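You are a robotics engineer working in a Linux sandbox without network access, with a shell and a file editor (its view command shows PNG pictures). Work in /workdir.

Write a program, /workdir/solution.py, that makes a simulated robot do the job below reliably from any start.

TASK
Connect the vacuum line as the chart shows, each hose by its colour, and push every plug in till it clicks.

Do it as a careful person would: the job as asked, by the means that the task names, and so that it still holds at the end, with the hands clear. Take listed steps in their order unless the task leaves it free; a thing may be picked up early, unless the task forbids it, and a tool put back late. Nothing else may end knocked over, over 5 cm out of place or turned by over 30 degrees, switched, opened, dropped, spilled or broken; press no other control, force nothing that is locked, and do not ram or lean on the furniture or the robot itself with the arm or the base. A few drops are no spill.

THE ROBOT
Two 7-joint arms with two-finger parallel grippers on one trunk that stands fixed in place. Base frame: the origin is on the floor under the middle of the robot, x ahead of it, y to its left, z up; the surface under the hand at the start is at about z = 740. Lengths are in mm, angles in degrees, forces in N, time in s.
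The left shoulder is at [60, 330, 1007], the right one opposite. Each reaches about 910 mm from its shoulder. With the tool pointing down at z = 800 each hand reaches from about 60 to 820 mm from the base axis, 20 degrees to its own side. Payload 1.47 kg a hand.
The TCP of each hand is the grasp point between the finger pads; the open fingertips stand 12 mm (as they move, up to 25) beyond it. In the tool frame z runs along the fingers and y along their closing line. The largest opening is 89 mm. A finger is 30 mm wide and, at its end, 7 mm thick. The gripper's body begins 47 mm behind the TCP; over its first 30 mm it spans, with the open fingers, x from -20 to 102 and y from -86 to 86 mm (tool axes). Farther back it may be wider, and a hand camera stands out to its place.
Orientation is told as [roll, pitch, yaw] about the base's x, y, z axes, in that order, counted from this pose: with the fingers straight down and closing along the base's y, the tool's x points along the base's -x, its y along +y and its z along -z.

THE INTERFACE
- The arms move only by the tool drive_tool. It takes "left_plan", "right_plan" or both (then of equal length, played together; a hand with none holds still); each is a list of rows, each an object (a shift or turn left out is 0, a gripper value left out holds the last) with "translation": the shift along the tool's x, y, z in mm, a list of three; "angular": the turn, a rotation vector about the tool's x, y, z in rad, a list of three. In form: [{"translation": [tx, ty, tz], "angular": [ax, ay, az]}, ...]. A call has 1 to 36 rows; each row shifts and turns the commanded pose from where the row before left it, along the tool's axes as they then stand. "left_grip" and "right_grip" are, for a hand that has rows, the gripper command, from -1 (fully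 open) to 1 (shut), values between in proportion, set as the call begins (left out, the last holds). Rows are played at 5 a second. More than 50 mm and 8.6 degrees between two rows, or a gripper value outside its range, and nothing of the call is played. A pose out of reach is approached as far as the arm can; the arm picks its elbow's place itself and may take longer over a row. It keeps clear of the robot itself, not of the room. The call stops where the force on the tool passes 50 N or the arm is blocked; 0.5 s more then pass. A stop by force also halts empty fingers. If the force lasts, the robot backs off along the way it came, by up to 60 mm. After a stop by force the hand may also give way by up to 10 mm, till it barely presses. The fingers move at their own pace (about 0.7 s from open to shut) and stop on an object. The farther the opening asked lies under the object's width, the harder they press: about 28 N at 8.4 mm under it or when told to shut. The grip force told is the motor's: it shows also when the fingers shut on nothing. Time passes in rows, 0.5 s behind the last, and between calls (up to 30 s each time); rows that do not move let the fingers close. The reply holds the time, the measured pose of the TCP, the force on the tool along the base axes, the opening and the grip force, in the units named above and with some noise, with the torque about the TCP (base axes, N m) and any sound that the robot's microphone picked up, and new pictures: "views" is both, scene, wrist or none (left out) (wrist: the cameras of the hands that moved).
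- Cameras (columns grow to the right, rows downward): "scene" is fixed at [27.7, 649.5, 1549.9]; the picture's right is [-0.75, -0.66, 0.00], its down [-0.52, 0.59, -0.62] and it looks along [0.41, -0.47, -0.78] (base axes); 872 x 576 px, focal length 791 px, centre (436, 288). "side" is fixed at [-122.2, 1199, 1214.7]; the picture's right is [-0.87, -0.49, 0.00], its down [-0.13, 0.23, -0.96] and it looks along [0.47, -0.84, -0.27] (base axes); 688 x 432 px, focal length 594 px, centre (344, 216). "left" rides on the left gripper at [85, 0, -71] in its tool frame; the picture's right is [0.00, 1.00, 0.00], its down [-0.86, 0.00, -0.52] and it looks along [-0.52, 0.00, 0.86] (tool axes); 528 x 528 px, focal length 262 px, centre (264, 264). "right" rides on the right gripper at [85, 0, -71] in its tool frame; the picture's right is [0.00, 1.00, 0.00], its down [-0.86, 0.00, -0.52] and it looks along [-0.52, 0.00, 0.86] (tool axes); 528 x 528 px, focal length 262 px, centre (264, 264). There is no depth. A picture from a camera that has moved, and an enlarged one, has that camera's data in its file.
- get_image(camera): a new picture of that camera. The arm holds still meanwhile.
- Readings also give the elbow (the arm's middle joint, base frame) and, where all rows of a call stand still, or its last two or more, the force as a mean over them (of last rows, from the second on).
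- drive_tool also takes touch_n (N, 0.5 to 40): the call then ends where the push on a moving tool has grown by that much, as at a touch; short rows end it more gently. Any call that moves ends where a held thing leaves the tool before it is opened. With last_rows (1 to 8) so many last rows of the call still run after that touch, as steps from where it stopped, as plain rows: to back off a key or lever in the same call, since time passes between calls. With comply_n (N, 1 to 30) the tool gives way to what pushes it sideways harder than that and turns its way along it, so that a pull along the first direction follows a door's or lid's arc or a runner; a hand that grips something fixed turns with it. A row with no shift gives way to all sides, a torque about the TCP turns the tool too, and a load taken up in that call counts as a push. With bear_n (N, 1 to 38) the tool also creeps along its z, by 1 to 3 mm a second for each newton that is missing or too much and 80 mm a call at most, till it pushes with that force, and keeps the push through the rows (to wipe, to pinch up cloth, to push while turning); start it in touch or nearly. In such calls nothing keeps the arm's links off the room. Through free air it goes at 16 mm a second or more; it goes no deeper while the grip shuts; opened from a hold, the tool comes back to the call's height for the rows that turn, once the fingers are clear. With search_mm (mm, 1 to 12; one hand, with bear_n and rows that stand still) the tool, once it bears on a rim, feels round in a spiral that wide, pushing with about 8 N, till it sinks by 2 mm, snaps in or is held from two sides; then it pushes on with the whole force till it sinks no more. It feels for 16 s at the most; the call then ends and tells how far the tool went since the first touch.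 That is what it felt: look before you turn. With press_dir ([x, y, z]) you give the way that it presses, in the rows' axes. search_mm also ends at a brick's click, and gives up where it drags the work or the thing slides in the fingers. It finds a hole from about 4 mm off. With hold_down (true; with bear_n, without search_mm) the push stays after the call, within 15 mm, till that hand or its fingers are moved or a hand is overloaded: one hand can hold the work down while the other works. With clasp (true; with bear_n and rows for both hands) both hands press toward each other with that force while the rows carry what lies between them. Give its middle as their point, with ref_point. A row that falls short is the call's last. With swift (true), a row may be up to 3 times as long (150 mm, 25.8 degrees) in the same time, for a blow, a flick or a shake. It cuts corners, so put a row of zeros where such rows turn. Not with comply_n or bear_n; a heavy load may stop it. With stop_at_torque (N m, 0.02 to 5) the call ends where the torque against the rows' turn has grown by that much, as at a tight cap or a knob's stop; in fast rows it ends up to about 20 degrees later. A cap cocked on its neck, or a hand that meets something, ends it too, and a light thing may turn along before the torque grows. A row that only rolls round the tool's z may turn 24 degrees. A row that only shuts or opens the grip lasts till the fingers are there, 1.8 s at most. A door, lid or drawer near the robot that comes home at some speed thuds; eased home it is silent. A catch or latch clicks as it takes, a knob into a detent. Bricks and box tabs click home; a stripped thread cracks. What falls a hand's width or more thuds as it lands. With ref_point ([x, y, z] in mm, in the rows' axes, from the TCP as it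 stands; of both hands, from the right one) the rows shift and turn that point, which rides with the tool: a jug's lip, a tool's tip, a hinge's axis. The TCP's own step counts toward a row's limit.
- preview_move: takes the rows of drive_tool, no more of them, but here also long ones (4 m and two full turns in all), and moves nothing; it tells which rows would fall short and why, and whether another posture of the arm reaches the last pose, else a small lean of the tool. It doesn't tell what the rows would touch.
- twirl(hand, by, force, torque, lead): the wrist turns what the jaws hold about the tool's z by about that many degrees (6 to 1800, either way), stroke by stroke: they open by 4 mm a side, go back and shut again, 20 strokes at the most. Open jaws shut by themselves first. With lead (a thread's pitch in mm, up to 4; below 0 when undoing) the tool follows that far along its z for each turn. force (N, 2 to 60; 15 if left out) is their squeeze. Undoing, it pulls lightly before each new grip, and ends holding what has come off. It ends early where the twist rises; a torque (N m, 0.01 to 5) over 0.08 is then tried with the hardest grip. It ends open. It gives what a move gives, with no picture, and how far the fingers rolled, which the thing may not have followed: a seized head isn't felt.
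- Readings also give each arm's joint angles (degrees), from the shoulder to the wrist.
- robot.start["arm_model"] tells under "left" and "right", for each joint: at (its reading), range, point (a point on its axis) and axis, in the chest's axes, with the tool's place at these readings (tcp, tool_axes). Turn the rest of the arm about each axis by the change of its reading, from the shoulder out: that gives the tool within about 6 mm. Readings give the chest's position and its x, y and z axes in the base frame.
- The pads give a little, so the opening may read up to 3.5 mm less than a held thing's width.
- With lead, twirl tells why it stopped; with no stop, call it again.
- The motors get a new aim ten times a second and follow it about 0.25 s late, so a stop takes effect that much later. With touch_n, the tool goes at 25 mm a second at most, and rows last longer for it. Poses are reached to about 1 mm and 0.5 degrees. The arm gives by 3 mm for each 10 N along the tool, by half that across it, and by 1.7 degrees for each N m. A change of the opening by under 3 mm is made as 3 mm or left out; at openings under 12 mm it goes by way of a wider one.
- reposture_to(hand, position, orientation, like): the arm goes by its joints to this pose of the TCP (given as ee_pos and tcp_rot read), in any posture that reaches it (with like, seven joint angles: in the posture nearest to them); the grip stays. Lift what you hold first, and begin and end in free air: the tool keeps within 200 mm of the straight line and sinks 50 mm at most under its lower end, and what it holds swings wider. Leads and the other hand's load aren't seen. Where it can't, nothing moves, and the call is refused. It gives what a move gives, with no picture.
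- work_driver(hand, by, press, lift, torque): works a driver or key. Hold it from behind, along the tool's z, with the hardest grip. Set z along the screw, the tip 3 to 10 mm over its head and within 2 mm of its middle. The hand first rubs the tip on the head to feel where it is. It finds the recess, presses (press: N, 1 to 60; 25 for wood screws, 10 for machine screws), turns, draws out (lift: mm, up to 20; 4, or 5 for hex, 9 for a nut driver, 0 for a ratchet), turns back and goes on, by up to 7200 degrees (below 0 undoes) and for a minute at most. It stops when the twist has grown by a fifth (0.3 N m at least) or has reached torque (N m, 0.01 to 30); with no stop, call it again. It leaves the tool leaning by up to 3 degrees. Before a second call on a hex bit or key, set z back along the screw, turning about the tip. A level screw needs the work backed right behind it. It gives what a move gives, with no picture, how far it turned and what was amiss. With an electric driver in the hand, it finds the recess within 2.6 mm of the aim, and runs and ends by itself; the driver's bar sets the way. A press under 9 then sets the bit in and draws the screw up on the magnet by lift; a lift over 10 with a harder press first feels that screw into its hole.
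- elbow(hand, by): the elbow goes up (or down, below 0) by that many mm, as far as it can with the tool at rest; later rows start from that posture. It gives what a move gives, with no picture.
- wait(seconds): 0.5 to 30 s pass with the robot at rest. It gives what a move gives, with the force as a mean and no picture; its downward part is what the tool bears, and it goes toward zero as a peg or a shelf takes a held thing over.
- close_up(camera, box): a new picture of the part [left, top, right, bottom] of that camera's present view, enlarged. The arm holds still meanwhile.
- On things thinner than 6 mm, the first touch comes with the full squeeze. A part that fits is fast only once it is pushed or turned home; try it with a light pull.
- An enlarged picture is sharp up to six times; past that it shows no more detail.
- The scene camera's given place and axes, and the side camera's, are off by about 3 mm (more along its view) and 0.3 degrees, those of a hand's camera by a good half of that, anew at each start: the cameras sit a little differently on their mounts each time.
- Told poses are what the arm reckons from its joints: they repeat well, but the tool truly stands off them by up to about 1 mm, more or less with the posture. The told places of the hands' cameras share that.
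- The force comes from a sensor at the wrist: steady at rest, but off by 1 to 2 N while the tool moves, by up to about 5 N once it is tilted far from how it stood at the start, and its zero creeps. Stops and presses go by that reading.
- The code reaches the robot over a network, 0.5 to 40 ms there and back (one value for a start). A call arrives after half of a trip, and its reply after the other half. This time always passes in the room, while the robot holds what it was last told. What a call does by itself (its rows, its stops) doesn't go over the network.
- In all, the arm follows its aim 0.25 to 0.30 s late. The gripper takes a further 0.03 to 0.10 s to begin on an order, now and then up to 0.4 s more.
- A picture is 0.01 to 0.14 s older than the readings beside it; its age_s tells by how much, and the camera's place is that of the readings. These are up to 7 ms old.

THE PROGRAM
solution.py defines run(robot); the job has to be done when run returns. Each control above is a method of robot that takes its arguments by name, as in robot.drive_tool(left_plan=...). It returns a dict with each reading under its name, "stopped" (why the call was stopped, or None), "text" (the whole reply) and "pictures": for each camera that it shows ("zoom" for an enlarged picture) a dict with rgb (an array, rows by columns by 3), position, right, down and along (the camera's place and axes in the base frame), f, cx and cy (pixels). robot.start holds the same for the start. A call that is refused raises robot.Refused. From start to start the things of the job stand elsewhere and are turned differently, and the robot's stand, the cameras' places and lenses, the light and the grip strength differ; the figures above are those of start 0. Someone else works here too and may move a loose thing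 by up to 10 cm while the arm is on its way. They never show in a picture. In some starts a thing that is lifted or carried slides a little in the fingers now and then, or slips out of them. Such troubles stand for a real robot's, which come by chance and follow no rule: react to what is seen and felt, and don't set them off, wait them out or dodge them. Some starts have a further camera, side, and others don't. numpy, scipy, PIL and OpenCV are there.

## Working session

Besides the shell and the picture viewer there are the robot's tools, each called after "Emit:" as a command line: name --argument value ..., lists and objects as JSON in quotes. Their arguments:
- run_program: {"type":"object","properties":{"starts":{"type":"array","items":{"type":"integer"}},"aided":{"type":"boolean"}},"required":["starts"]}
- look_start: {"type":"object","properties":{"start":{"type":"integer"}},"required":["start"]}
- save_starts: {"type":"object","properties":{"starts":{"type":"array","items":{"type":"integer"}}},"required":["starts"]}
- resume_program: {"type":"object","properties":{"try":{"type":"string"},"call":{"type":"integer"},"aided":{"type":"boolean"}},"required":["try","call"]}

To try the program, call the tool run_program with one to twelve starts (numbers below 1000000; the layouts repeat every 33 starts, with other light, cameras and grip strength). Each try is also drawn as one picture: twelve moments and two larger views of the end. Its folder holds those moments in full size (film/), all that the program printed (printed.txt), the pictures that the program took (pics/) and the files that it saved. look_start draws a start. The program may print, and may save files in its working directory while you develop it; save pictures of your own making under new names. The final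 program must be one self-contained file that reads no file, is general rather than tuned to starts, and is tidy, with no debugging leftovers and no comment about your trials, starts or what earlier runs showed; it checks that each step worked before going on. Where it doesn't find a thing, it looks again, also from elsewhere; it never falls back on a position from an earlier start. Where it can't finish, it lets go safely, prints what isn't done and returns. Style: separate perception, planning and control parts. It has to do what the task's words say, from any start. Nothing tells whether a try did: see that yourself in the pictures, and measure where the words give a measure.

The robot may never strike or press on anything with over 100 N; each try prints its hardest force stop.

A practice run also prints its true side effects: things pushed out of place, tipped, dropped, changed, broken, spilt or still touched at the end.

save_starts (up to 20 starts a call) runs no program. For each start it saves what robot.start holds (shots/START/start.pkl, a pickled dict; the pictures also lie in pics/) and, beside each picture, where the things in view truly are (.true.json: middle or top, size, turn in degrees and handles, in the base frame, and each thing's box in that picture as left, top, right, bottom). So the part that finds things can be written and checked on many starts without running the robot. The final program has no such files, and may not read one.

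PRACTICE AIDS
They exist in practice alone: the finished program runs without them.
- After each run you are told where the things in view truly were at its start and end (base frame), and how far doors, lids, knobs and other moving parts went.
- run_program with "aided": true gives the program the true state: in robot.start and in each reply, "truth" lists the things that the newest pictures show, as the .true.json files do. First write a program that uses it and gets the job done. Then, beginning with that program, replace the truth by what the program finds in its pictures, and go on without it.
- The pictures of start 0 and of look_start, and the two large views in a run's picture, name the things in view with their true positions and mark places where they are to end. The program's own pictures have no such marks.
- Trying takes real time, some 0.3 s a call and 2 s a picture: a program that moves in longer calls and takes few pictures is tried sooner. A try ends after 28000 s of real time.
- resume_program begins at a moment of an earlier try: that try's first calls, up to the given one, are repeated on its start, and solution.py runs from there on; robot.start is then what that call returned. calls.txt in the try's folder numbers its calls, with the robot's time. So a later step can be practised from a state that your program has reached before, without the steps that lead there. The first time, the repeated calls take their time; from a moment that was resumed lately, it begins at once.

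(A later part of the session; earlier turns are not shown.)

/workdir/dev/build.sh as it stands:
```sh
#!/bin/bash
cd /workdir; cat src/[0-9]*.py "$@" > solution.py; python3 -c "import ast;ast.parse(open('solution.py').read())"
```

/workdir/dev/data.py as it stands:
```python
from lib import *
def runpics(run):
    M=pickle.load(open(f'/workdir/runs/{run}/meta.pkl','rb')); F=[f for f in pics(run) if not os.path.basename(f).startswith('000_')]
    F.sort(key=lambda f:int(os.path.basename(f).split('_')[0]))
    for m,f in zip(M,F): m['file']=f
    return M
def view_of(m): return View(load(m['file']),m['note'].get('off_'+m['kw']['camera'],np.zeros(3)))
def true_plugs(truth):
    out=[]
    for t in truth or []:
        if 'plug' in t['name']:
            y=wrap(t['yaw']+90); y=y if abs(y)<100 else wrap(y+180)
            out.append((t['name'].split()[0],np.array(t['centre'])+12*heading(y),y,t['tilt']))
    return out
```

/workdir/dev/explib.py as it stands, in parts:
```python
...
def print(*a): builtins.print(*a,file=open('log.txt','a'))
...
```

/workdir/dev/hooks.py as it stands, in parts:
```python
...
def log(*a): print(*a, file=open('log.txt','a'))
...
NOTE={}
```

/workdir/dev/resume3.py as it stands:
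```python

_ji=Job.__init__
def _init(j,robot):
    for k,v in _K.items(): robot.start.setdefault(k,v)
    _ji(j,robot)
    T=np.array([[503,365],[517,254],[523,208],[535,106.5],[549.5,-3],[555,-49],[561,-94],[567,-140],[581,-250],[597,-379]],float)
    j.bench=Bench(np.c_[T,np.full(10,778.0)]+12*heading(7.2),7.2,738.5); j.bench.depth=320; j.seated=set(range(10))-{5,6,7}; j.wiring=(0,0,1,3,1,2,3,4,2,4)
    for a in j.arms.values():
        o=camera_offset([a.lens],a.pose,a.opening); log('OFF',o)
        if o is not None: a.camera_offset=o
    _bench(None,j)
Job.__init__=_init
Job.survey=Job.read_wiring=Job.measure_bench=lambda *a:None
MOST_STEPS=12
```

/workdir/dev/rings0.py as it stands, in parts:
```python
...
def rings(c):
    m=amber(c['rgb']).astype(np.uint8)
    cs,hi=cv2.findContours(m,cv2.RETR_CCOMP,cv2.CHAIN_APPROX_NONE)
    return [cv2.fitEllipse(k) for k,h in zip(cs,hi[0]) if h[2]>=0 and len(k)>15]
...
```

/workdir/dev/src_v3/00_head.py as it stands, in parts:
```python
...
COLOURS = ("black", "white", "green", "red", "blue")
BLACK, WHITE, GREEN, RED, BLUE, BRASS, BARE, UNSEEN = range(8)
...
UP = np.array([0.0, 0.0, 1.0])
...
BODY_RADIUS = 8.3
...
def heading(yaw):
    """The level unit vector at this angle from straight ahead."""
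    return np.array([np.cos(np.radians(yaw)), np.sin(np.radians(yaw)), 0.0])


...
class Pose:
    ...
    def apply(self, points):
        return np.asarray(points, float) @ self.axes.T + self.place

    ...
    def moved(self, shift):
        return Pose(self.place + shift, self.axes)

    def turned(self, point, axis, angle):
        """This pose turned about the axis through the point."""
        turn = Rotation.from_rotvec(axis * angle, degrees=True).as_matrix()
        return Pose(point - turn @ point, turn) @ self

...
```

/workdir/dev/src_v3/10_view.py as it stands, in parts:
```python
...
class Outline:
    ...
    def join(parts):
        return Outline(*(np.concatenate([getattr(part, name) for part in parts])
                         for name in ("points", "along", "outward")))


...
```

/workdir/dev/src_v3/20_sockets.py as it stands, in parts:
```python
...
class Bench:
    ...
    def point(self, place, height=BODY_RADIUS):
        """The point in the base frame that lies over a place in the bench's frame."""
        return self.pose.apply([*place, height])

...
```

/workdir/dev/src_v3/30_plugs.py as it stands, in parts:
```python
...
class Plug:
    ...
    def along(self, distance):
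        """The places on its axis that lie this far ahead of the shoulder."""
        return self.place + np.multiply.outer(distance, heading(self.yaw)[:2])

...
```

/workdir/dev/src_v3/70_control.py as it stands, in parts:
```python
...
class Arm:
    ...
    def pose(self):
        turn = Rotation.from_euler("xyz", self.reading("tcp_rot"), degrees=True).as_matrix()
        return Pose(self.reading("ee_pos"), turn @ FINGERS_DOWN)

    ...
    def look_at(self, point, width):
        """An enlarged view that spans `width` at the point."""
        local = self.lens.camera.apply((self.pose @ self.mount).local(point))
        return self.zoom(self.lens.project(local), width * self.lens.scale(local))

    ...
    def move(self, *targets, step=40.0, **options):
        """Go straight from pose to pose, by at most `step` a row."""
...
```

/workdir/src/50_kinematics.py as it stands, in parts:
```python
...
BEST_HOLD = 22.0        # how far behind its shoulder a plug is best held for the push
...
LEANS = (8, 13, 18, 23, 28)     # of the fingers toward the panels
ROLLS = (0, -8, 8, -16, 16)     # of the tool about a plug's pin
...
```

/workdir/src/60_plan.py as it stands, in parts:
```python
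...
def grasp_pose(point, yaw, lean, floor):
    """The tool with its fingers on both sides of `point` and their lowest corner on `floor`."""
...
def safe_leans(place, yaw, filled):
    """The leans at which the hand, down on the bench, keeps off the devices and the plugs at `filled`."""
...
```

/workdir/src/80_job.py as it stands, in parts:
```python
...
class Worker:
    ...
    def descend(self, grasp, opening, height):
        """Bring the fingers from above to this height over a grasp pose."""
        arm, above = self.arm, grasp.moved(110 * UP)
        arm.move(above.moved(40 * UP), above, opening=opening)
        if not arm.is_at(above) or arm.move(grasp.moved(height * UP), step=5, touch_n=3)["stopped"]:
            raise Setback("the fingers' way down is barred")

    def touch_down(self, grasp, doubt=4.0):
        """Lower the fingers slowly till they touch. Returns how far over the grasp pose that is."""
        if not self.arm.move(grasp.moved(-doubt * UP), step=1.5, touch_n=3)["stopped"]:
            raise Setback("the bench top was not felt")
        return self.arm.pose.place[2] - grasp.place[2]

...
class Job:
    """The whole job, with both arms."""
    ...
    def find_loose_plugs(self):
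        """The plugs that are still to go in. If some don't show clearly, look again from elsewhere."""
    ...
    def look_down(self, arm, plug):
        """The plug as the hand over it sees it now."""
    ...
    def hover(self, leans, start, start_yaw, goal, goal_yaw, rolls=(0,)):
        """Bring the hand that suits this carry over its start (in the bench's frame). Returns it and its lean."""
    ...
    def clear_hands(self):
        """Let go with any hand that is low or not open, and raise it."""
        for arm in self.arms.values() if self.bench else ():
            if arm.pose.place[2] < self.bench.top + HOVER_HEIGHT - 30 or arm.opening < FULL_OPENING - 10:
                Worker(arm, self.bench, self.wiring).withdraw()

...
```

```bash
cd /workdir && grep -n -A14 "PULL bundle" runs/036_start502579/log.txt | cut -c1-260; cat dev/pv.py
```

```text
41:PULL bundle (94.0, array([-96., -83.]), -22, 7.2, array([-75.,   0.]))
42-   #27 t=419.6 rep l reposture [ 367.2  219.7 1027.7] [0.1 0.1 7.3] F [0.4 0.  0.2] w 88.8 0.0 q [  21  -30   -1  135    0   75 -152] e [ -33  366 1287]
43-   #28 t=420.6 rep r reposture [ 525.7 -111.9  958.4] [  0.    0.  -14.5] F [0.2 0.6 0.1] w 88.8 0.0 q [  22    9    3  108    0   64 -140] e [ 149 -290 1288]
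44-ROUTE right 8
45-   #29 t=421.9 dri r descend [474.2 -98.2 875.4] [  0.   -8.  -14.4] F [-0.2  0.   0.2] w 42.4 0.1 q [  26    4    5  130   -9   41 -128] e [ 125 -293 1295]
46-   #30 t=426.7 dri r descend [474.1 -98.7 771.8] [  0.   -7.9 -14.8] F [-0.2  0.4  0.1] w 42.4 0.0 q [  30   18    1  133  -14   25 -123] e [ 181 -261 1270]
47-   #31 t=428.8 dri r touch_down [474.1 -98.7 763.8] [  0.   -7.9 -14.8] F [-0.2  0.1  0.4] w 42.4 0.0 q [  30   19    0  133  -14   23 -122] e [ 186 -258 1267] stopped in row 8 (right hand): the force on the tool changed by as much as was asked; the command
48-   #32 t=429.9 dri r take [473.7 -98.6 764.9] [  0.1  -7.9 -14.8] F [-1.6 -0.1  2.3] w 8.8 27.7 q [  30   19    0  133  -14   24 -122] e [ 185 -259 1267]
49-   #33 t=430.8 dri r drag [467.6 -98.9 767.8] [  0.2  -8.  -14.8] F [-0.2  0.4 -0.5] w 8.4 27.7 q [  30   18    1  134  -14   23 -122] e [ 180 -261 1270] stopped in row 3 (right hand): the held thing left the tool; the commanded pose is now the measured one
50-   #34 t=431.6 dri r drag [469.7 -98.3 766.8] [  0.1  -7.9 -14.8] F [-0.2  0.1  0. ] w 8.4 28.0 q [  30   18    1  133  -14   24 -122] e [ 182 -260 1269]
51-   #35 t=432.7 dri r drag [470.1 -98.4 766.7] [  0.1  -8.  -14.8] F [-0.3  0.1  0. ] w 44.4 0.0 q [  30   18    1  133  -14   24 -122] e [ 182 -260 1269]
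52-   #36 t=437.3 dri r withdraw [466.3 -99.5 863.8] [  0.2  -8.  -14.8] F [-0.3  0.2  0.1] w 44.4 0.0 q [  28    4    3  132  -10   38 -127] e [ 124 -292 1295]
53-   #37 t=438.4 dri r withdraw [465.5 -99.9 978.6] [  0.2  -8.  -14.8] F [-0.5  0.3  0.2] w 44.4 0.1 q [  28   -5    4  122   -6   57 -130] e [  81 -315 1304]
54-   #38 t=439.6 dri r withdraw [465.7 -99.8 978.2] [  0.2  -8.  -14.8] F [-0.4  0.3  0.1] w 88.4 0.0 q [  28   -5    4  122   -6   57 -130] e [  81 -314 1303]
55-   #39 t=441.1 rep r reposture [ 426.3 -254.5 1028.5] [ 0.  -0.3 -0.2] F [-0.5  0.3  0.3] w 88.4 0.0 q [  13  -20   -1  127    0   73 -168] e [   8 -343 1300]
--
92:PULL bundle (74.0, array([-78., -94.]), -30, 8.0, array([-74.,   0.]))
93-   #65 t=480.7 rep l reposture [ 368.7  208.4 1027.9] [-0.1 -0.1  7.1] F [0.3 0.2 0.2] w 88.8 0.1 q [  22  -29    0  134    0   75 -151] e [ -29  365 1289]
94-   #66 t=482.3 rep r reposture [ 542.  -124.5  957.8] [ -0.1  -0.1 -22.9] F [-0.5  0.4  0.1] w 88.8 0.0 q [  18   11    5  105   -1   64 -133] e [ 159 -292 1285]
95-ROUTE right 8
96-   #67 t=484.4 dri r descend [ 494.1 -109.8  875.8] [  0.3  -7.7 -22.8] F [-0.3  0.2  0. ] w 43.6 0.0 q [  22    7    7  126  -10   42 -121] e [ 138 -292 1292]
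97-   #68 t=489.2 dri r descend [ 493.7 -106.8  772.1] [ -0.3  -8.2 -22.8] F [0.  0.2 0.3] w 43.6 0.1 q [  27   20    1  129  -15   27 -115] e [ 192 -261 1265]
98-   #69 t=491.2 dri r touch_down [ 493.3 -107.2  763.7] [  0.2  -8.1 -22.9] F [-0.2  0.2  0.3] w 43.6 0.3 q [  27   21    1  129  -16   25 -115] e [ 196 -259 1262] stopped in row 8 (right hand): the force on the tool changed by as much as was asked; the comm
99-   #70 t=492.4 dri r take [ 493.9 -107.   764.8] [  0.1  -8.1 -22.9] F [-1.2 -0.9  3.5] w 5.6 28.3 q [  27   21    1  129  -16   26 -115] e [ 196 -259 1262]
100-   #71 t=496.4 dri r drag [ 420.1 -117.1  766.2] [  0.2  -8.2 -22.9] F [0.8 0.3 0.4] w 5.6 28.3 q [  30   11    2  144  -19   21 -108] e [ 154 -275 1284]
101-   #72 t=497.5 dri r drag [ 420.  -117.1  766.2] [  0.2  -8.2 -22.9] F [-0.1  0.4  0.1] w 44.8 0.0 q [  30   11    2  144  -19   21 -108] e [ 154 -275 1284]
102-   #73 t=498.9 dri r let_go [ 420.1 -117.5  782.1] [  0.2  -8.2 -22.9] F [-0.2  0.2  0.1] w 44.8 0.0 q [  29    9    2  144  -17   24 -110] e [ 142 -281 1289]
103-   #74 t=500.0 dri r let_go [ 420.2 -117.4  782.1] [  0.2  -8.2 -22.9] F [-0.2  0.2  0.1] w 88.4 0.1 q [  29    9    2  144  -17   24 -110] e [ 142 -281 1289]
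104-   #75 t=504.0 dri r withdraw [ 417.1 -117.4  864.4] [  0.2  -8.2 -22.9] F [-0.2  0.3 -0.1] w 88.4 0.0 q [  29   -4    4  142  -10   38 -116] e [  85 -312 1303]
105-   #76 t=505.2 dri r withdraw [ 417.4 -118.3  978.4] [  0.1  -7.9 -22.8] F [-0.4  0.2 -0.1] w 88.4 0.1 q [  30  -14    4  131   -7   59 -121] e [  40 -337 1304]
106-   #77 t=505.9 dri r withdraw [ 417.7 -118.1  978.5] [  0.   -8.  -22.8] F [-0.2  0.2  0.3] w 88.4 0.0 q [  30  -14    4  131   -7   59 -120] e [  41 -337 1304]
--
144:PULL bundle (86.0, array([-99., -91.]), -24, 7.6, array([-75.,   0.]))
145-   #104 t=543.9 rep r reposture [ 523.3 -123.1  958.2] [  0.    0.1 -16.9] F [-0.1  0.2 -0.3] w 88.8 0.1 q [  24    8    0  109    0   63 -139] e [ 143 -293 1290]
146-ROUTE right 8
147-   #105 t=545.3 dri r descend [ 472.5 -106.6  874.9] [ -0.1  -8.  -17.2] F [-0.4  0.2  0.5] w 43.6 0.1 q [  28    4    2  130   -9   41 -126] e [ 122 -295 1296]
148-   #106 t=550.1 dri r descend [ 472.4 -106.5  773.7] [  0.   -8.  -17.2] F [-0.2  0.1  0. ] w 43.6 0.0 q [  28   17    1  134  -15   25 -120] e [ 179 -265 1272]
149-   #107 t=552.4 dri r touch_down [ 471.8 -106.9  763.8] [  0.   -7.9 -16.7] F [-0.2  0.   0.4] w 43.6 0.0 q [  28   18    1  134  -16   23 -120] e [ 185 -263 1269] stopped in row 9 (right hand): the force on the tool changed by as much as was asked; the co
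150-   #108 t=553.6 dri r take [ 471.8 -107.5  764.8] [  0.1  -8.  -16.7] F [-0.2 -0.5  3.1] w 9.6 27.4 q [  28   18    1  134  -16   23 -120] e [ 184 -263 1269]
151-   #109 t=554.4 dri r drag [ 466.6 -107.7  767.8] [  0.1  -8.1 -16.6] F [-0.1  0.3 -0.4] w 9.6 27.7 q [  28   17    2  135  -16   23 -120] e [ 179 -265 1272] stopped in row 3 (right hand): the held thing left the tool; the commanded pose is now the measure
152-   #110 t=555.2 dri r drag [ 467.9 -107.1  766.2] [  0.   -8.  -16.6] F [-0.3  0.2 -0.3] w 9.6 27.8 q [  28   17    2  134  -16   23 -120] e [ 181 -264 1271]
153-   #111 t=556.4 dri r drag [ 468.3 -107.7  767.1] [  0.   -8.  -16.6] F [-0.3  0.2 -0.3] w 44.4 0.0 q [  28   17    2  134  -16   23 -120] e [ 181 -265 1271]
154-   #112 t=557.7 dri r let_go [ 468.6 -108.1  784.2] [  0.   -8.  -16.6] F [-0.4  0.2  0.2] w 44.8 0.1 q [  27   15    2  134  -14   26 -121] e [ 170 -271 1277]
155-   #113 t=558.9 dri r let_go [ 468.6 -108.   784.2] [  0.   -8.  -16.6] F [-0.5  0.1  0.2] w 88.8 0.1 q [  27   15    2  134  -14   26 -121] e [ 170 -271 1277]
156-   #114 t=562.6 dri r withdraw [ 464.6 -107.9  862.2] [  0.   -7.9 -16.6] F [-0.1  0.3  0.1] w 88.8 0.1 q [  26    4    4  133  -10   38 -125] e [ 122 -295 1296]
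157-   #115 t=563.8 dri r withdraw [ 464.9 -108.3  978.9] [  0.1  -8.  -16.6] F [ 0.   0.2 -0.2] w 88.8 0.1 q [  26   -6    5  123   -6   58 -129] e [  77 -316 1304]
158-   #116 t=564.6 dri r withdraw [ 465.  -108.7  978.7] [  0.   -8.  -16.6] F [-0.1  0.2 -0.2] w 88.8 0.1 q [  26   -6    5  123   -6   58 -129] e [  78 -316 1304]
--
202:PULL bundle (74.0, array([-76., -93.]), -28, 7.4, array([-77.,   0.]))
203-   #146 t=608.2 rep l reposture [ 368.3  209.7 1028.6] [ 0.  -0.3  7.1] F [0.4 0.2 0.3] w 88.8 0.0 q [  21  -29    0  134    0   75 -152] e [ -30  365 1288]
204-   #147 t=610.5 rep r reposture [ 544.8 -125.9  958.5] [  0.   -0.2 -21.1] F [-0.6  0.5  0.2] w 88.8 0.1 q [  21   11    2  105   -1   64 -136] e [ 160 -290 1285]
205-ROUTE right 8
206-   #148 t=612.7 dri r descend [ 493.9 -104.6  874.9] [  0.   -7.9 -21.1] F [-0.3  0.   0.7] w 42.4 0.0 q [  25    7    5  126  -10   42 -122] e [ 139 -289 1291]
207-   #149 t=617.5 dri r descend [ 495.9 -105.3  771.5] [  0.   -7.9 -21.1] F [-0.4  0.3  0.3] w 42.4 0.0 q [  25   20    3  128  -16   27 -117] e [ 195 -263 1264]
208-   #150 t=619.5 dri r touch_down [ 495.  -105.4  763.9] [  0.   -7.8 -21.1] F [-0.7  0.4  0.8] w 42.4 0.0 q [  25   21    3  129  -16   26 -117] e [ 199 -261 1261] stopped in row 7 (right hand): the force on the tool changed by as much as was asked; the co
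209-   #151 t=620.6 dri r take [ 495.3 -105.5  764.9] [  0.   -7.9 -21.1] F [-1.3 -0.8  3.6] w 6.8 27.8 q [  25   21    3  129  -16   26 -117] e [ 199 -261 1261]
210-   #152 t=624.8 dri r drag [ 418.3 -115.6  766.1] [  0.1  -7.9 -21.1] F [ 0.4  0.3 -0.1] w 6.8 27.7 q [  28   11    4  144  -19   21 -110] e [ 154 -276 1284]
211-   #153 t=625.9 dri r drag [ 418.3 -115.6  766.1] [  0.1  -7.9 -21.1] F [-0.2  0.3 -0.1] w 44.8 0.0 q [  28   11    4  144  -19   21 -110] e [ 155 -276 1284]
212-   #154 t=627.3 dri r let_go [ 418.3 -115.7  782.9] [  0.1  -7.9 -21.1] F [-0.5  0.3  0. ] w 44.8 0.1 q [  27    8    4  144  -17   24 -112] e [ 142 -283 1289]
213-   #155 t=628.5 dri r let_go [ 418.4 -115.6  782.9] [  0.1  -7.9 -21.1] F [-0.5  0.2  0. ] w 88.8 0.1 q [  27    8    4  144  -17   24 -112] e [ 142 -283 1289]
214-   #156 t=632.4 dri r withdraw [ 414.1 -116.1  862.9] [  0.1  -7.9 -21.1] F [-0.5  0.3 -0.1] w 88.8 0.0 q [  27   -4    6  142  -10   38 -118] e [  84 -311 1303]
215-   #157 t=633.6 dri r withdraw [ 413.5 -115.9  978.1] [  0.1  -7.9 -21.1] F [-0.3  0.1 -0.1] w 88.8 0.0 q [  28  -15    6  132   -6   58 -122] e [  37 -336 1304]
216-   #158 t=634.4 dri r withdraw [ 413.7 -115.6  978.2] [  0.1  -7.9 -21.1] F [-0.4  0.2  0. ] w 88.8 0.0 q [  28  -15    6  132   -6   58 -122] e [  37 -336 1304]
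from data import *
# pv.py size cols run:n,n,n run:n ...  (n = my call number; nearest picture at or after it)
size=int(sys.argv[1]); cols=int(sys.argv[2]); ims=[];L=[]
for a in sys.argv[3:]:
    run,ns=a.split(':'); M=runpics(run)
    for n in ns.split(','):
        m=next(m for m in M if m['n']>=int(n)); ims.append(cv2.resize(cv2.imread(m['file']),(size,size),interpolation=cv2.INTER_AREA)); L.append(run[9:]+':'+str(m['n']))
cv2.imwrite('../view/m.png',mont(ims,cols,L))
```

```bash
cd /workdir/dev && python3 pv.py 520 3 036_start502579:64,78,84,145,160,165 && cat snap.py snapm.py | cut -c1-220
```

```text
def _snap(w,tag):
    r=w.arm.link.robot.close_up(camera='scene',box=[380,120,872,520]); w.arm.link.robot.get_image(camera=w.arm.hand)
    log('SNAP',tag,[(t['name'],t['centre'],t.get('yaw')) for t in r.get('truth') or [] if 'green' in t['name']])
_wrap(Worker,'drag',lambda r,w,*a:_snap(w,'opened'))
_g=Arm.grip
def _grip(a,o):
    if o==FULL_OPENING: _snap(Worker(a,Bench(np.zeros((2,3)),0,0),()),'before')
    _g(a,o)
    if o==FULL_OPENING: _snap(Worker(a,Bench(np.zeros((2,3)),0,0),()),'after')
Arm.grip=_grip
MOST_STEPS=5
import sys,glob,os,json
from PIL import Image
d=glob.glob('/workdir/runs/'+sys.argv[1]+'*')[0]+'/pics/'
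F=sorted(glob.glob(d+'*.png'),key=lambda f:int(os.path.basename(f).split('_')[0]))
S=[i for i,f in enumerate(F) if 'zoom' in f and Image.open(f).size[0]!=Image.open(f).size[1]]
a=int(sys.argv[2]) if len(sys.argv)>2 else 0
S=S[a:a+5]
W=380
im=Image.new('RGB',(W*len(S),W+260))
for k,i in enumerate(S):
    for y,f in((0,F[i]),(260,F[i+1])):
        p=Image.open(f).convert('RGB'); p.thumbnail((W,W)); im.paste(p,(k*W,y))
im.save('/workdir/view/m.png')
```

View /workdir/view/m.png

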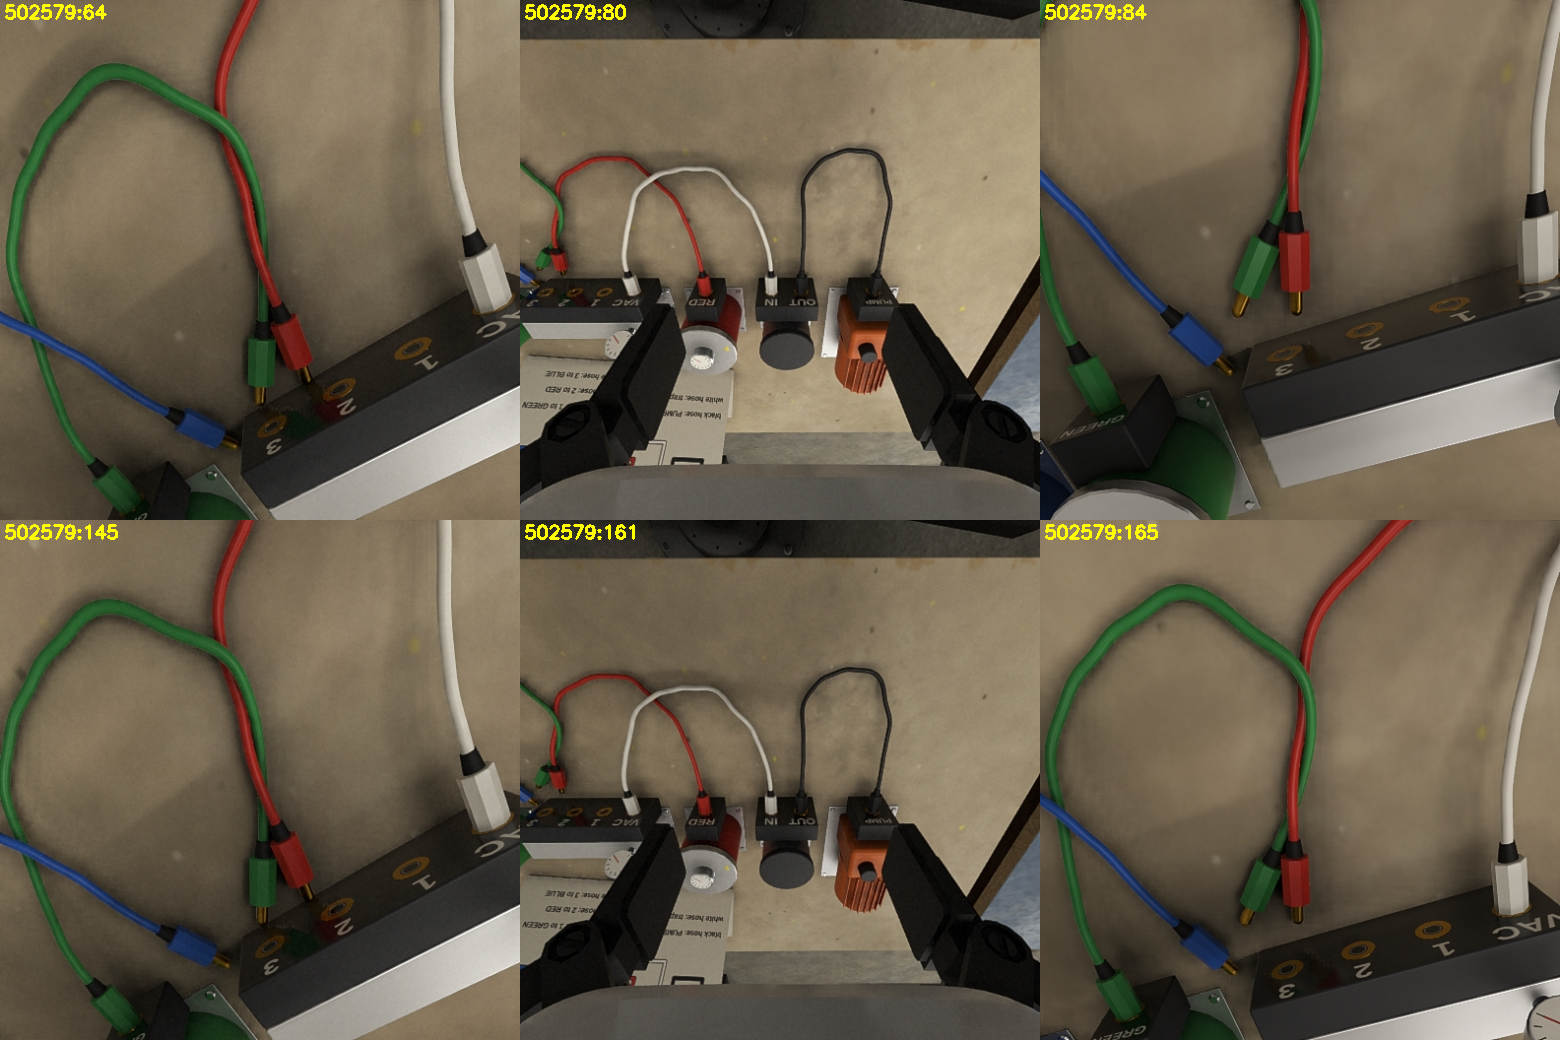

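```bash
cd /workdir && cp dev/src_v3/* src/ && sed -i '/bundle_pull/d' dev/hooks2.py
cat > dev/exp.py <<'EOF'

def _exp(j):
    for k,(col,var) in enumerate([(RED,'drag'),(RED,'hard'),(RED,'twist'),(GREEN,'drag'),(RED,'zig')]):
        plugs=j.find_loose_plugs(); plug=next(p for p in plugs if p.colour==col); NOTE['colour']=col
        b=j.bench; sock=6 if col==RED else 5
        leans=safe_leans(plug.along(-BEST_HOLD-4),plug.yaw,b.row[sorted(j.seated)]) or LEANS
        w,least=j.hover(leans,plug.along(-BEST_HOLD),plug.yaw,b.rings[sock]-BEST_HOLD*heading(b.yaw),0,ROLLS)
        acc=j.look_down(w.arm,plug); arm=w.arm
        hold=min(acc.holds,key=lambda h:abs(h.back-14)); lean=hold.leans[0]
        log('EXP',var,COLOURS[col],acc.plug.place,acc.plug.yaw,hold.back,lean,hold.room)
        g=grasp_pose(b.point(hold.place),hold.yaw+b.yaw,lean,b.top)
        fw=heading(hold.yaw+b.yaw); left=heading(hold.yaw+b.yaw+90); side=-1 if col==RED else 1
        op=22.0
        g=g.moved(-side*(op/2-BODY_RADIUS+2.5)*left)   # inner finger centred on the notch
        try:
            w.descend(g,op,22); h=w.touch_down(g); log('H0',round(h,1))
            H=lambda:round(arm.pose.place[2]-g.place[2],1)
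            pic=lambda:arm.look_at(arm.pose.apply([-5,0,17]),110)
            pic()
            p=arm.pose
            if var=='drag':
                arm.move(p.moved(-25*fw),p.moved(-5*fw),step=2,bear_n=6,press_dir=(-UP@p.axes).tolist()); log('H',H())
            if var=='hard':
                arm.move(g,step=1,touch_n=20); log('H',H())
            if var=='zig':
                arm.move(*[p.moved(s*4*left) for s in (1,-1,1,-1,1,-1,0)],step=2,bear_n=5,press_dir=(-UP@p.axes).tolist()); log('H',H())
            if var=='twist':
                c=p.place+side*(op/2+3.5)*left
                arm.move(*[p.turned(c,UP,s*14) for s in (1,-1,1,-1,0)],step=2,bear_n=5,press_dir=(-UP@p.axes).tolist()); log('H',H())
            pic()
        except Setback as e: log('SETBACK',e)
        j.clear_hands()
Job.run=_exp
EOF
dev/build.sh dev/hooks.py dev/hooks2.py dev/K.py dev/resume3.py dev/exp.py
```

```text
(no output)
```

Emit:
resume_program --try "034_start502579" --call 241 --aided true

```text
start 502579: the program ran to its end; ended at 524 s after 80 calls; force stops 0; side effects: none; picture: runs/037_start502579/film.png
truly, at the start (base frame, mm): black hose middle [248.0, 244.0, 744.0]; black hose plug middle [333.0, 340.0, 746.0], turned -69.0 degrees; black hose plug middle [383.0, 239.0, 747.0], turned -69.0 degrees; white hose middle [357.0, 213.0, 742.0]; white hose plug middle [479.0, 266.0, 746.0], turned -92.0 degrees; white hose plug middle [474.0, 150.0, 746.0], turned -92.0 degrees; red hose middle [379.0, -122.0, 743.0]; red hose plug middle [395.0, 1.0, 746.0], turned -37.0 degrees; red hose plug middle [491.0, -45.0, 747.0], turned -31.0 degrees; green hose middle [386.0, -129.0, 746.0]; green hose plug middle [517.0, -136.0, 746.0],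 turned -119.0 degrees; green hose plug middle [465.0, -238.0, 747.0], turned -120.0 degrees; blue hose middle [432.0, -235.0, 746.0]; blue hose plug middle [558.0, -192.0, 746.0], turned -97.0 degrees; blue hose plug middle [543.0, -306.0, 746.0], turned -96.0 degrees
truly, at the end (base frame, mm): black hose middle [393.0, 295.0, 759.0]; black hose plug middle [503.0, 365.0, 778.0], turned -83.0 degrees; black hose plug middle [517.0, 254.0, 778.0], turned -82.0 degrees; white hose middle [427.0, 89.0, 762.0]; white hose plug middle [523.0, 208.0, 778.0], turned -82.0 degrees; white hose plug middle [550.0, -3.0, 778.0], turned -83.0 degrees; red hose middle [431.0, -11.0, 751.0]; red hose plug middle [536.0, 107.0, 778.0], turned -82.0 degrees; red hose plug middle [546.0, -105.0, 747.0], turned -90.0 degrees; green hose middle [455.0, -175.0, 754.0]; green hose plug middle [553.0, -129.0, 746.0], turned -114.0 degrees; green hose plug middle [581.0, -250.0, 778.0], turned -83.0 degrees; blue hose middle [476.0, -310.0, 765.0]; blue hose plug middle [576.0, -188.0, 749.0], turned -61.0 degrees; blue hose plug middle [598.0, -379.0, 778.0], turned -83.0 degrees; hose chart middle [880.0, -55.0, 871.0], turned -89.0 degrees
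```

```bash
cd /workdir && grep -E "^(EXP|H|SETB|Trace|  File|[A-Za-z]*Error)|_exp|<lambda>" runs/037_start502579/log.txt | grep -v "find_loose\|overview\|look_down" | cut -c1-330
```

```text
EXP drag red [-14.5 -98.2] -5.952380952380963 14.0 8 -6.666666666666666
H0 14.1
   #11 pic5 right run/run/_exp/<lambda>
   #12 t=402.6 dri r _exp [ 537.7 -100.4  765. ] [-0.1 -7.9  1.5] F [-1.5 -0.2  2.1] w 22.0 0.0 q [  24   26    2  122   -9   26 -147] e [ 219 -256 1248]
H -0.1
   #13 pic6 right run/run/_exp/<lambda>
EXP hard red [-13.8 -96.3] -4.21025641025642 14.0 8 -7.166666666666667
H0 14.4
   #27 pic10 right run/run/_exp/<lambda>
   #28 t=429.7 dri r _exp [542.8 -98.3 769.3] [ 0.  -7.9  3. ] F [0.7 1.  4.4] w 21.6 0.0 q [   7   28   19  120  -24   29 -139] e [ 236 -291 1244]
H 4.2
   #29 pic11 right run/run/_exp/<lambda>
EXP twist red [-14.5 -97.6] -5.7777777777777715 14.0 8 -7.166666666666667
H0 14.1
   #43 pic15 right run/run/_exp/<lambda>
   #44 t=456.3 dri r _exp [543.6 -98.  765.2] [ 0.1 -8.4  1.5] F [0.7 1.6 4.9] w 21.6 0.0 q [  24   27    2  120  -10   26 -147] e [ 222 -256 1245]
H 0.1
   #45 pic16 right run/run/_exp/<lambda>
EXP drag green [ -13.7 -125.9] -29.379999999999995 18.0 28 -5.333333333333333
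H0 13.4
   #59 pic20 right run/run/_exp/<lambda>
   #60 t=485.9 dri r _exp [ 530.4 -122.8  767.5] [  0.3 -27.8 -22.2] F [-2.5  1.6  4.2] w 21.6 0.1 q [ 32  23  -6 128 -62  20 -73] e [ 199 -249 1257]
H 0.1
   #61 pic21 right run/run/_exp/<lambda>
EXP zig red [-14.9 -96.7] -5.833333333333343 14.0 8 -7.333333333333333
H0 12.9
   #75 pic25 right run/run/_exp/<lambda>
   #76 t=516.3 dri r _exp [542.8 -99.5 765.2] [-0.1 -8.   1.5] F [-0.9 -1.7  6.4] w 22.4 0.6 q [  26   26    0  121   -8   26 -149] e [ 219 -251 1246]
H 0.1
   #77 pic26 right run/run/_exp/<lambda>
```

```bash
cd /workdir/dev && python3 pv.py 320 5 037_start502579:11,27,43,59,75,13,29,45,61,77
```

```text
(no output)
```

View /workdir/view/m.png

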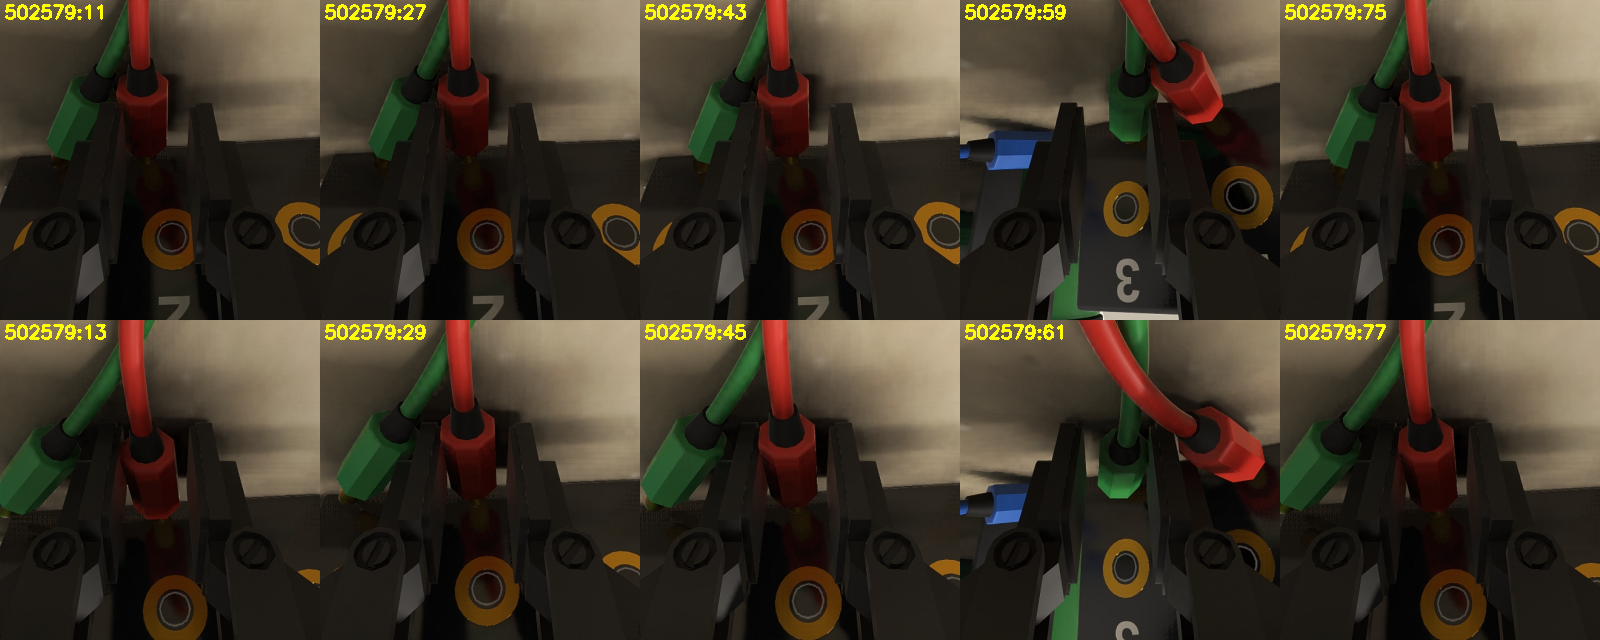

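```bash
cd /workdir; cat > dev/t_edge.py <<'EOF'
import glob,re,sys
for f in sorted(glob.glob('/workdir/runs/*/log.txt')):
    n=f.split('/')[-2]
    if n[:3]<sys.argv[1]: continue
    L=open(f).read().split('\n'); top=None
    for i,l in enumerate(L):
        if l.startswith('BENCH'): top=float(re.findall(r'[-\d.]+',l)[2])
        if l.startswith('TIGHT ('):
            hs=[];out='?'
            for m in L[i+1:]:
                if m.startswith(('SETBACK','PUSH')): out=m[:50]; break
                w=m.split()
                if len(w)>5 and w[4] in('touch_down','edge_in','take','wedge'):
                    z=float(re.findall(r'[-\d.]+',m[m.index('['):])[2]); hs.append(w[4][0]+str(round(z-top-26.5)))
            print(n,l[6:].replace('array','').replace('np.float64',''),' '.join(hs),out)
EOF
python3 dev/t_edge.py 019
```

```text
019_start67 (26.0, ([-8.,  0.]), -0.8, 8, (34.0)) t3 t0 t0 PUSH True [ 1.2 -0.1 -0.8]
019_start68 (18.0, ([0., 6.]), -0.3, 8, 0.0) e19 t1 t1 PUSH True [ 0.5 -0.1 -0.3]
019_start75 (22.0, ([ -0., -12.]), -5.7, 8, (9.0)) e20 t18 e20 t17 e19 t17 SETBACK the fingers did not get down to the bench
019_start75 (18.0, ([16.,  0.]), -5.2, 8, 0.0) t3 t1 t1 PUSH True [ 1.2  0.2 -0.4]
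019_start75 (22.0, ([-36.,   0.]), -11.2, 8, (53.0)) t4 t1 t1 PUSH True [ 1.2 -0.4  0.1]
019_start78 (26.0, ([-24.,  -0.]), -7.2, 8, (47.0)) t3 t0 t0 PUSH True [ 0.6 -0.2 -0.1]
019_start80 (26.0, ([-28.,   0.]), -11.7, 8, (60.0)) t3 t0 t0 SETBACK no plug shows between the fingers
019_start81 (26.0, ([-0., -3.]), 1.0, 8, (12.0)) e19 t0 t1 PUSH True [ 1.2  0.1 -0.5]
019_start83 (18.0, ([12., -0.]), -2.3, 8, 0.0) t3 t0 t0 PUSH True [ 1.7  0.1 -0.5]
019_start83 (10.0, ([-0., 12.]), -8.7, 8, 0.0) e20 t18 e20 t14 e18 t16 SETBACK the fingers did not get down to the bench
019_start83 (14.0, ([  0., -12.]), -2.5, 8, (16.0)) e20 t14 e17 t13 e16 t14 SETBACK the fingers did not get down to the bench
019_start83 (30.0, ([28.,  0.]), -5.5, 8, 0.0) t3 t0 t0 PUSH True [0.7 0.1 0.1]
019_start85 (14.0, ([ 0., -9.]), -1.5, 8, (24.0)) e20 t6 e8 t1 t1 SETBACK the fingers closed on something else
023_start101 (26.0, ([-16.,   0.]), -3.8, 8, (42.0)) t3 t0 t0 PUSH True [-0.  -0.1  0.4]
023_start63 (14.0, ([-0., -3.]), 2.0, 8, 0.0) e20 t1 t1 PUSH True [-0.7  0.7  0. ]
023_start82 (14.0, ([  0., -12.]), -9.3, 8, (14.0)) e20 t11 e14 t10 e12 t11 SETBACK the fingers did not get down to the bench
023_start82 (14.0, ([ -0., -12.]), -7.3, 8, (7.0)) e20 t11 e13 t8 e10 t9 SETBACK the fingers did not get down to the bench
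023_start82 (10.0, ([  0., -12.]), -6.2, 8, 0.0) e19 t10 e13 t8 e10 t7 t8 PUSH True [ 0.4 -0.3  0.2]
023_start87 (26.0, ([-32.,   2.]), -15.0, 8, (62.0)) t3 t1 t0 SETBACK no plug shows between the fingers
023_start88 (18.0, ([16.,  0.]), -5.0, 8, 0.0) t3 t0 t0 PUSH True [0.6 0.1 0. ]
023_start88 (14.0, ([ -0., -12.]), -2.5, 23, (5.0)) e21 t17 e19 t19 e21 t19 SETBACK the fingers did not get down to the bench
023_start88 (22.0, ([ 0., 12.]), -9.5, 8, (15.0)) e20 t16 e18 t15 e17 t15 SETBACK the fingers did not get down to the bench
023_start88 (30.0, ([-44.,   1.]), -5.3, 8, (80.0)) t3 t2 t2 SETBACK no plug shows between the fingers
023_start89 (26.0, ([-16.,  -0.]), -3.7, 8, (42.0)) t2 t0 t0 PUSH True [-0.   0.1 -0.1]
023_start90 (26.0, ([-12.,  -0.]), -7.7, 8, (47.0)) t3 t0 t0 PUSH True [ 1.   0.2 -0.1]
023_start92 (18.0, ([12.,  0.]), -5.7, 8, 0.0) t3 t1 t1 PUSH True [-0.2 -0.1 -0. ]
023_start92 (22.0, ([ -0., -12.]), -8.7, 8, (26.0)) e20 t17 e19 t17 e19 t17 SETBACK the fingers did not get down to the bench
023_start92 (26.0, ([ 0., 12.]), -6.3, 8, (4.0)) e20 t1 t1 PUSH True [ 1.6  0.  -0.7]
024_start110 (26.0, ([-32.,  -1.]), -10.5, 8, (59.0)) t4 t1 t1 PUSH True [ 0.5 -0.3 -0.3]
024_start113 (26.0, ([-28.,   0.]), -14.0, 8, (60.0)) t4 SETBACK the fingers did not slide along to the plu
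024_start115 (14.0, ([ -0., -12.]), -9.3, 8, (10.0)) e20 t10 e13 t10 e13 t11 SETBACK the fingers did not get down to the bench
024_start115 (14.0, ([ -0., -12.]), -7.2, 8, 0.0) e20 t9 e11 t10 e12 t11 SETBACK the fingers did not get down to the bench
024_start115 (14.0, ([ -0., -12.]), -6.2, 8, 0.0) e20 t8 e10 t8 e11 t9 SETBACK the fingers did not get down to the bench
024_start115 (18.0, ([-0.,  6.]), -0.3, 8, (26.0)) e19 t1 t1 PUSH True [ 0.4  0.3 -0.1]
024_start115 (26.0, ([-0., -6.]), -1.7, 8, (23.0))  SETBACK the fingers' way down is barred
024_start115 (10.0, ([-40.,  -0.]), -15.3, 8, (49.0)) t2 t1 t1 PUSH True [0.6 0.2 0.1]
024_start120 (26.0, ([-28.,   1.]), -12.8, 8, (57.0)) t3 t1 t0 SETBACK no plug shows between the fingers
024_start121 (18.0, ([12., -0.]), -5.8, 8, 0.0) t3 t0 t0 PUSH True [ 1.1  0.1 -0.3]
024_start125 (18.0, ([12., -0.]), -6.7, 8, 0.0) t3 t0 t0 PUSH True [ 0.9 -0.  -0.5]
024_start129 (22.0, ([ 0., -6.]), -1.5, 8, (4.0)) e22 t2 t2 PUSH True [0.2 0.1 0.4]
024_start154 (18.0, ([12.,  0.]), -5.7, 8, 0.0) t4 t0 t0 PUSH True [ 1.6 -0.1 -0.3]
024_start158 (18.0, ([20., -0.]), -2.2, 8, 0.0) t2 t0 t0 PUSH True [ 0.7 -0.4 -0.3]
031_start538 (26.0, ([-44.,   2.]), -11.5, 8, (56.0)) t2 SETBACK the fingers did not slide along to the plu
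031_start538 (22.0, ([-20.,  -0.]), -8.5, 8, (46.0)) t3 t0 t0 SETBACK the plug was caught or lost on the way
031_start544 (18.0, ([-0., -6.]), -1.0, 8, 0.0) e19 t6 e8 t0 t0 PUSH True [-0.3  0.1  0. ]
031_start544 (18.0, ([ -0., -12.]), -8.8, 8, 0.0) e20 t13 e16 t8 e10 t7 t7 PUSH True [ 2.   0.  -0.1]
031_start547 (18.0, ([24., -0.]), -11.3, 8, 0.0) t4 t0 t0 PUSH True [-0.5  0.4  0.3]
031_start552 (26.0, ([-16.,   0.]), -5.7, 8, (46.0)) t6 SETBACK the fingers did not slide along to the plu
035_start502579 (14.0, ([ -0., -12.]), -3.5, 28, (12.0)) e22 t15 e18 t16 e19 t19 SETBACK the fingers did not get down to the bench
035_start502579 (14.0, ([  0., -12.]), -3.2, 28, (10.0)) e22 t15 e18 t18 e20 t19 SETBACK the fingers did not get down to the bench
035_start502579 (14.0, ([-0., 12.]), -6.8, 8, (15.0)) e20 t16 e18 t15 e17 t15 SETBACK the fingers did not get down to the bench
035_start502579 (14.0, ([-0., 12.]), -9.3, 8, (13.0)) e19 t17 e19 t15 e17 t15 SETBACK the fingers did not get down to the bench
036_start502579 (14.0, ([  0., -12.]), -3.3, 28, (13.0)) e22 t15 e17 t17 e19 t19 SETBACK the fingers did not get down to the bench
036_start502579 (14.0, ([  0., -12.]), -3.7, 28, (14.0)) e21 t15 e17 t16 e19 t18 SETBACK the fingers did not get down to the bench
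036_start502579 (18.0, ([-0., 12.]), -7.7, 8, (4.0)) e19 t16 e18 t14 e18 t13 SETBACK the fingers did not get down to the bench
036_start502579 (14.0, ([-0., 12.]), -7.0, 8, (11.0)) e19 t16 e19 t14 e17 t14 SETBACK the fingers did not get down to the bench
036_start502579 (14.0, ([-0., 12.]), -7.3, 8, (6.0)) e20 t16 e19 t14 e17 t14 SETBACK the fingers did not get down to the bench
```

```bash
cd /workdir && cat dev/mkres.py | cut -c1-260; cat dev/ed.py; for r in 024_start115 023_start82 023_start88 019_start83 023_start92 019_start75; do echo $r; grep -E "^(STEP|TIGHT|SETBACK)" runs/$r/log.txt | cut -c1-70 | grep -B1 -A1 "TIGHT (.*12\.\])" | grep STEP; done
```

```text
from data import *
# mkres.py run:call ... -> dev/resume.py (state for resume_program, keyed by robot time)
import re
S={}
for a in sys.argv[1:]:
    run,n=a.split(':'); n=int(n); M=pickle.load(open(f'/workdir/runs/{run}/meta.pkl','rb'))
    m=[m for m in M if m['n']<=n][-1]; nx=next(x for x in M if x['n']>n); N=m['note']; b=N['bench']
    S[m['time']]=(b[0].tolist(),float(b[1]),float(b[2]),float(b[3]),sorted(N['seated']),N['off_left'].tolist(),N['off_right'].tolist(),nx['note']['socket'])
st=pickle.load(open('/workdir/shots/0/start.pkl','rb'))
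K={k:np.array(st[k]).tolist() if k!='arm_model' else {h:{a:np.array(b).tolist() for a,b in v.items()} for h,v in st[k].items()} for k in('arm_model','chest position','chest axes')}
open('resume.py','w').write(f'''
_S={S!r}
_K={K!r}
_ji=Job.__init__
def _init(j,robot):
    for k,v in _K.items(): robot.start.setdefault(k,v)
    _ji(j,robot)
    s=_S[min(_S,key=lambda t:abs(t-robot.start['time']))]
    j.bench=Bench(np.array(s[0]),s[1],s[2]); j.bench.depth=s[3]; j.seated=set(s[4]); j.wiring=(0,0,1,3,1,2,3,4,2,4)
    j.arms['left'].camera_offset=np.array(s[5]); j.arms['right'].camera_offset=np.array(s[6]); _bench(None,j)
Job.__init__=_init
Job.survey=Job.read_wiring=Job.touch_bench=lambda *a:None
''')
import glob
def path(f): return '/workdir/'+f if '.' in f else glob.glob(f'/workdir/src/{f}*.py')[0]
def sub(f,a,b):
    f=path(f); s=open(f).read(); assert s.count(a)>=1,(f,a); open(f,'w').write(s.replace(a,b,1))
def between(f,a,b,new):
    """replace from the start of a up to (not including) b; b=None: to the end"""
    f=path(f); s=open(f).read(); i=s.index(a); j=len(s) if b is None else s.index(b,i); open(f,'w').write(s[:i]+new+s[j:])
024_start115
STEP 8 #267 blue [ -17. -205.] -4 -> 7 
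STEP 10 #301 blue [ -25. -232.] -17 -> 7 
STEP 12 #335 blue [ -41. -244.] -21 -> 7 
023_start82
STEP 9 #291 blue [ -12. -202.] -6 -> 7 
STEP 11 #325 blue [ -22. -223.] -12 -> 7 
STEP 13 #359 blue [ -28. -242.] -20 -> 7 
STEP 14 #398 green [   0. -212.] -17 -> 8 
023_start88
STEP 8 #262 green [ -22. -119.] -30 -> 5 
STEP 11 #328 red [ -6. -71.] 4 -> 6 
019_start83
STEP 9 #288 red [-41. -35.] 27 -> 6 
STEP 10 #307 green [-11. -54.] 8 -> 5 
023_start92
STEP 13 #442 green [-67. -34.] -33 -> 5 
STEP 19 #623 red [-54.  21.] -12 -> 6 
019_start75
STEP 8 #262 white [-34. 255.] 8 -> 2 
```

```bash
cd /workdir/dev && python3 pv.py 400 4 024_start115:268,302 023_start82:292 023_start88:263,329 019_start83:289 023_start92:443 019_start75:263
```

```text
(no output)
```

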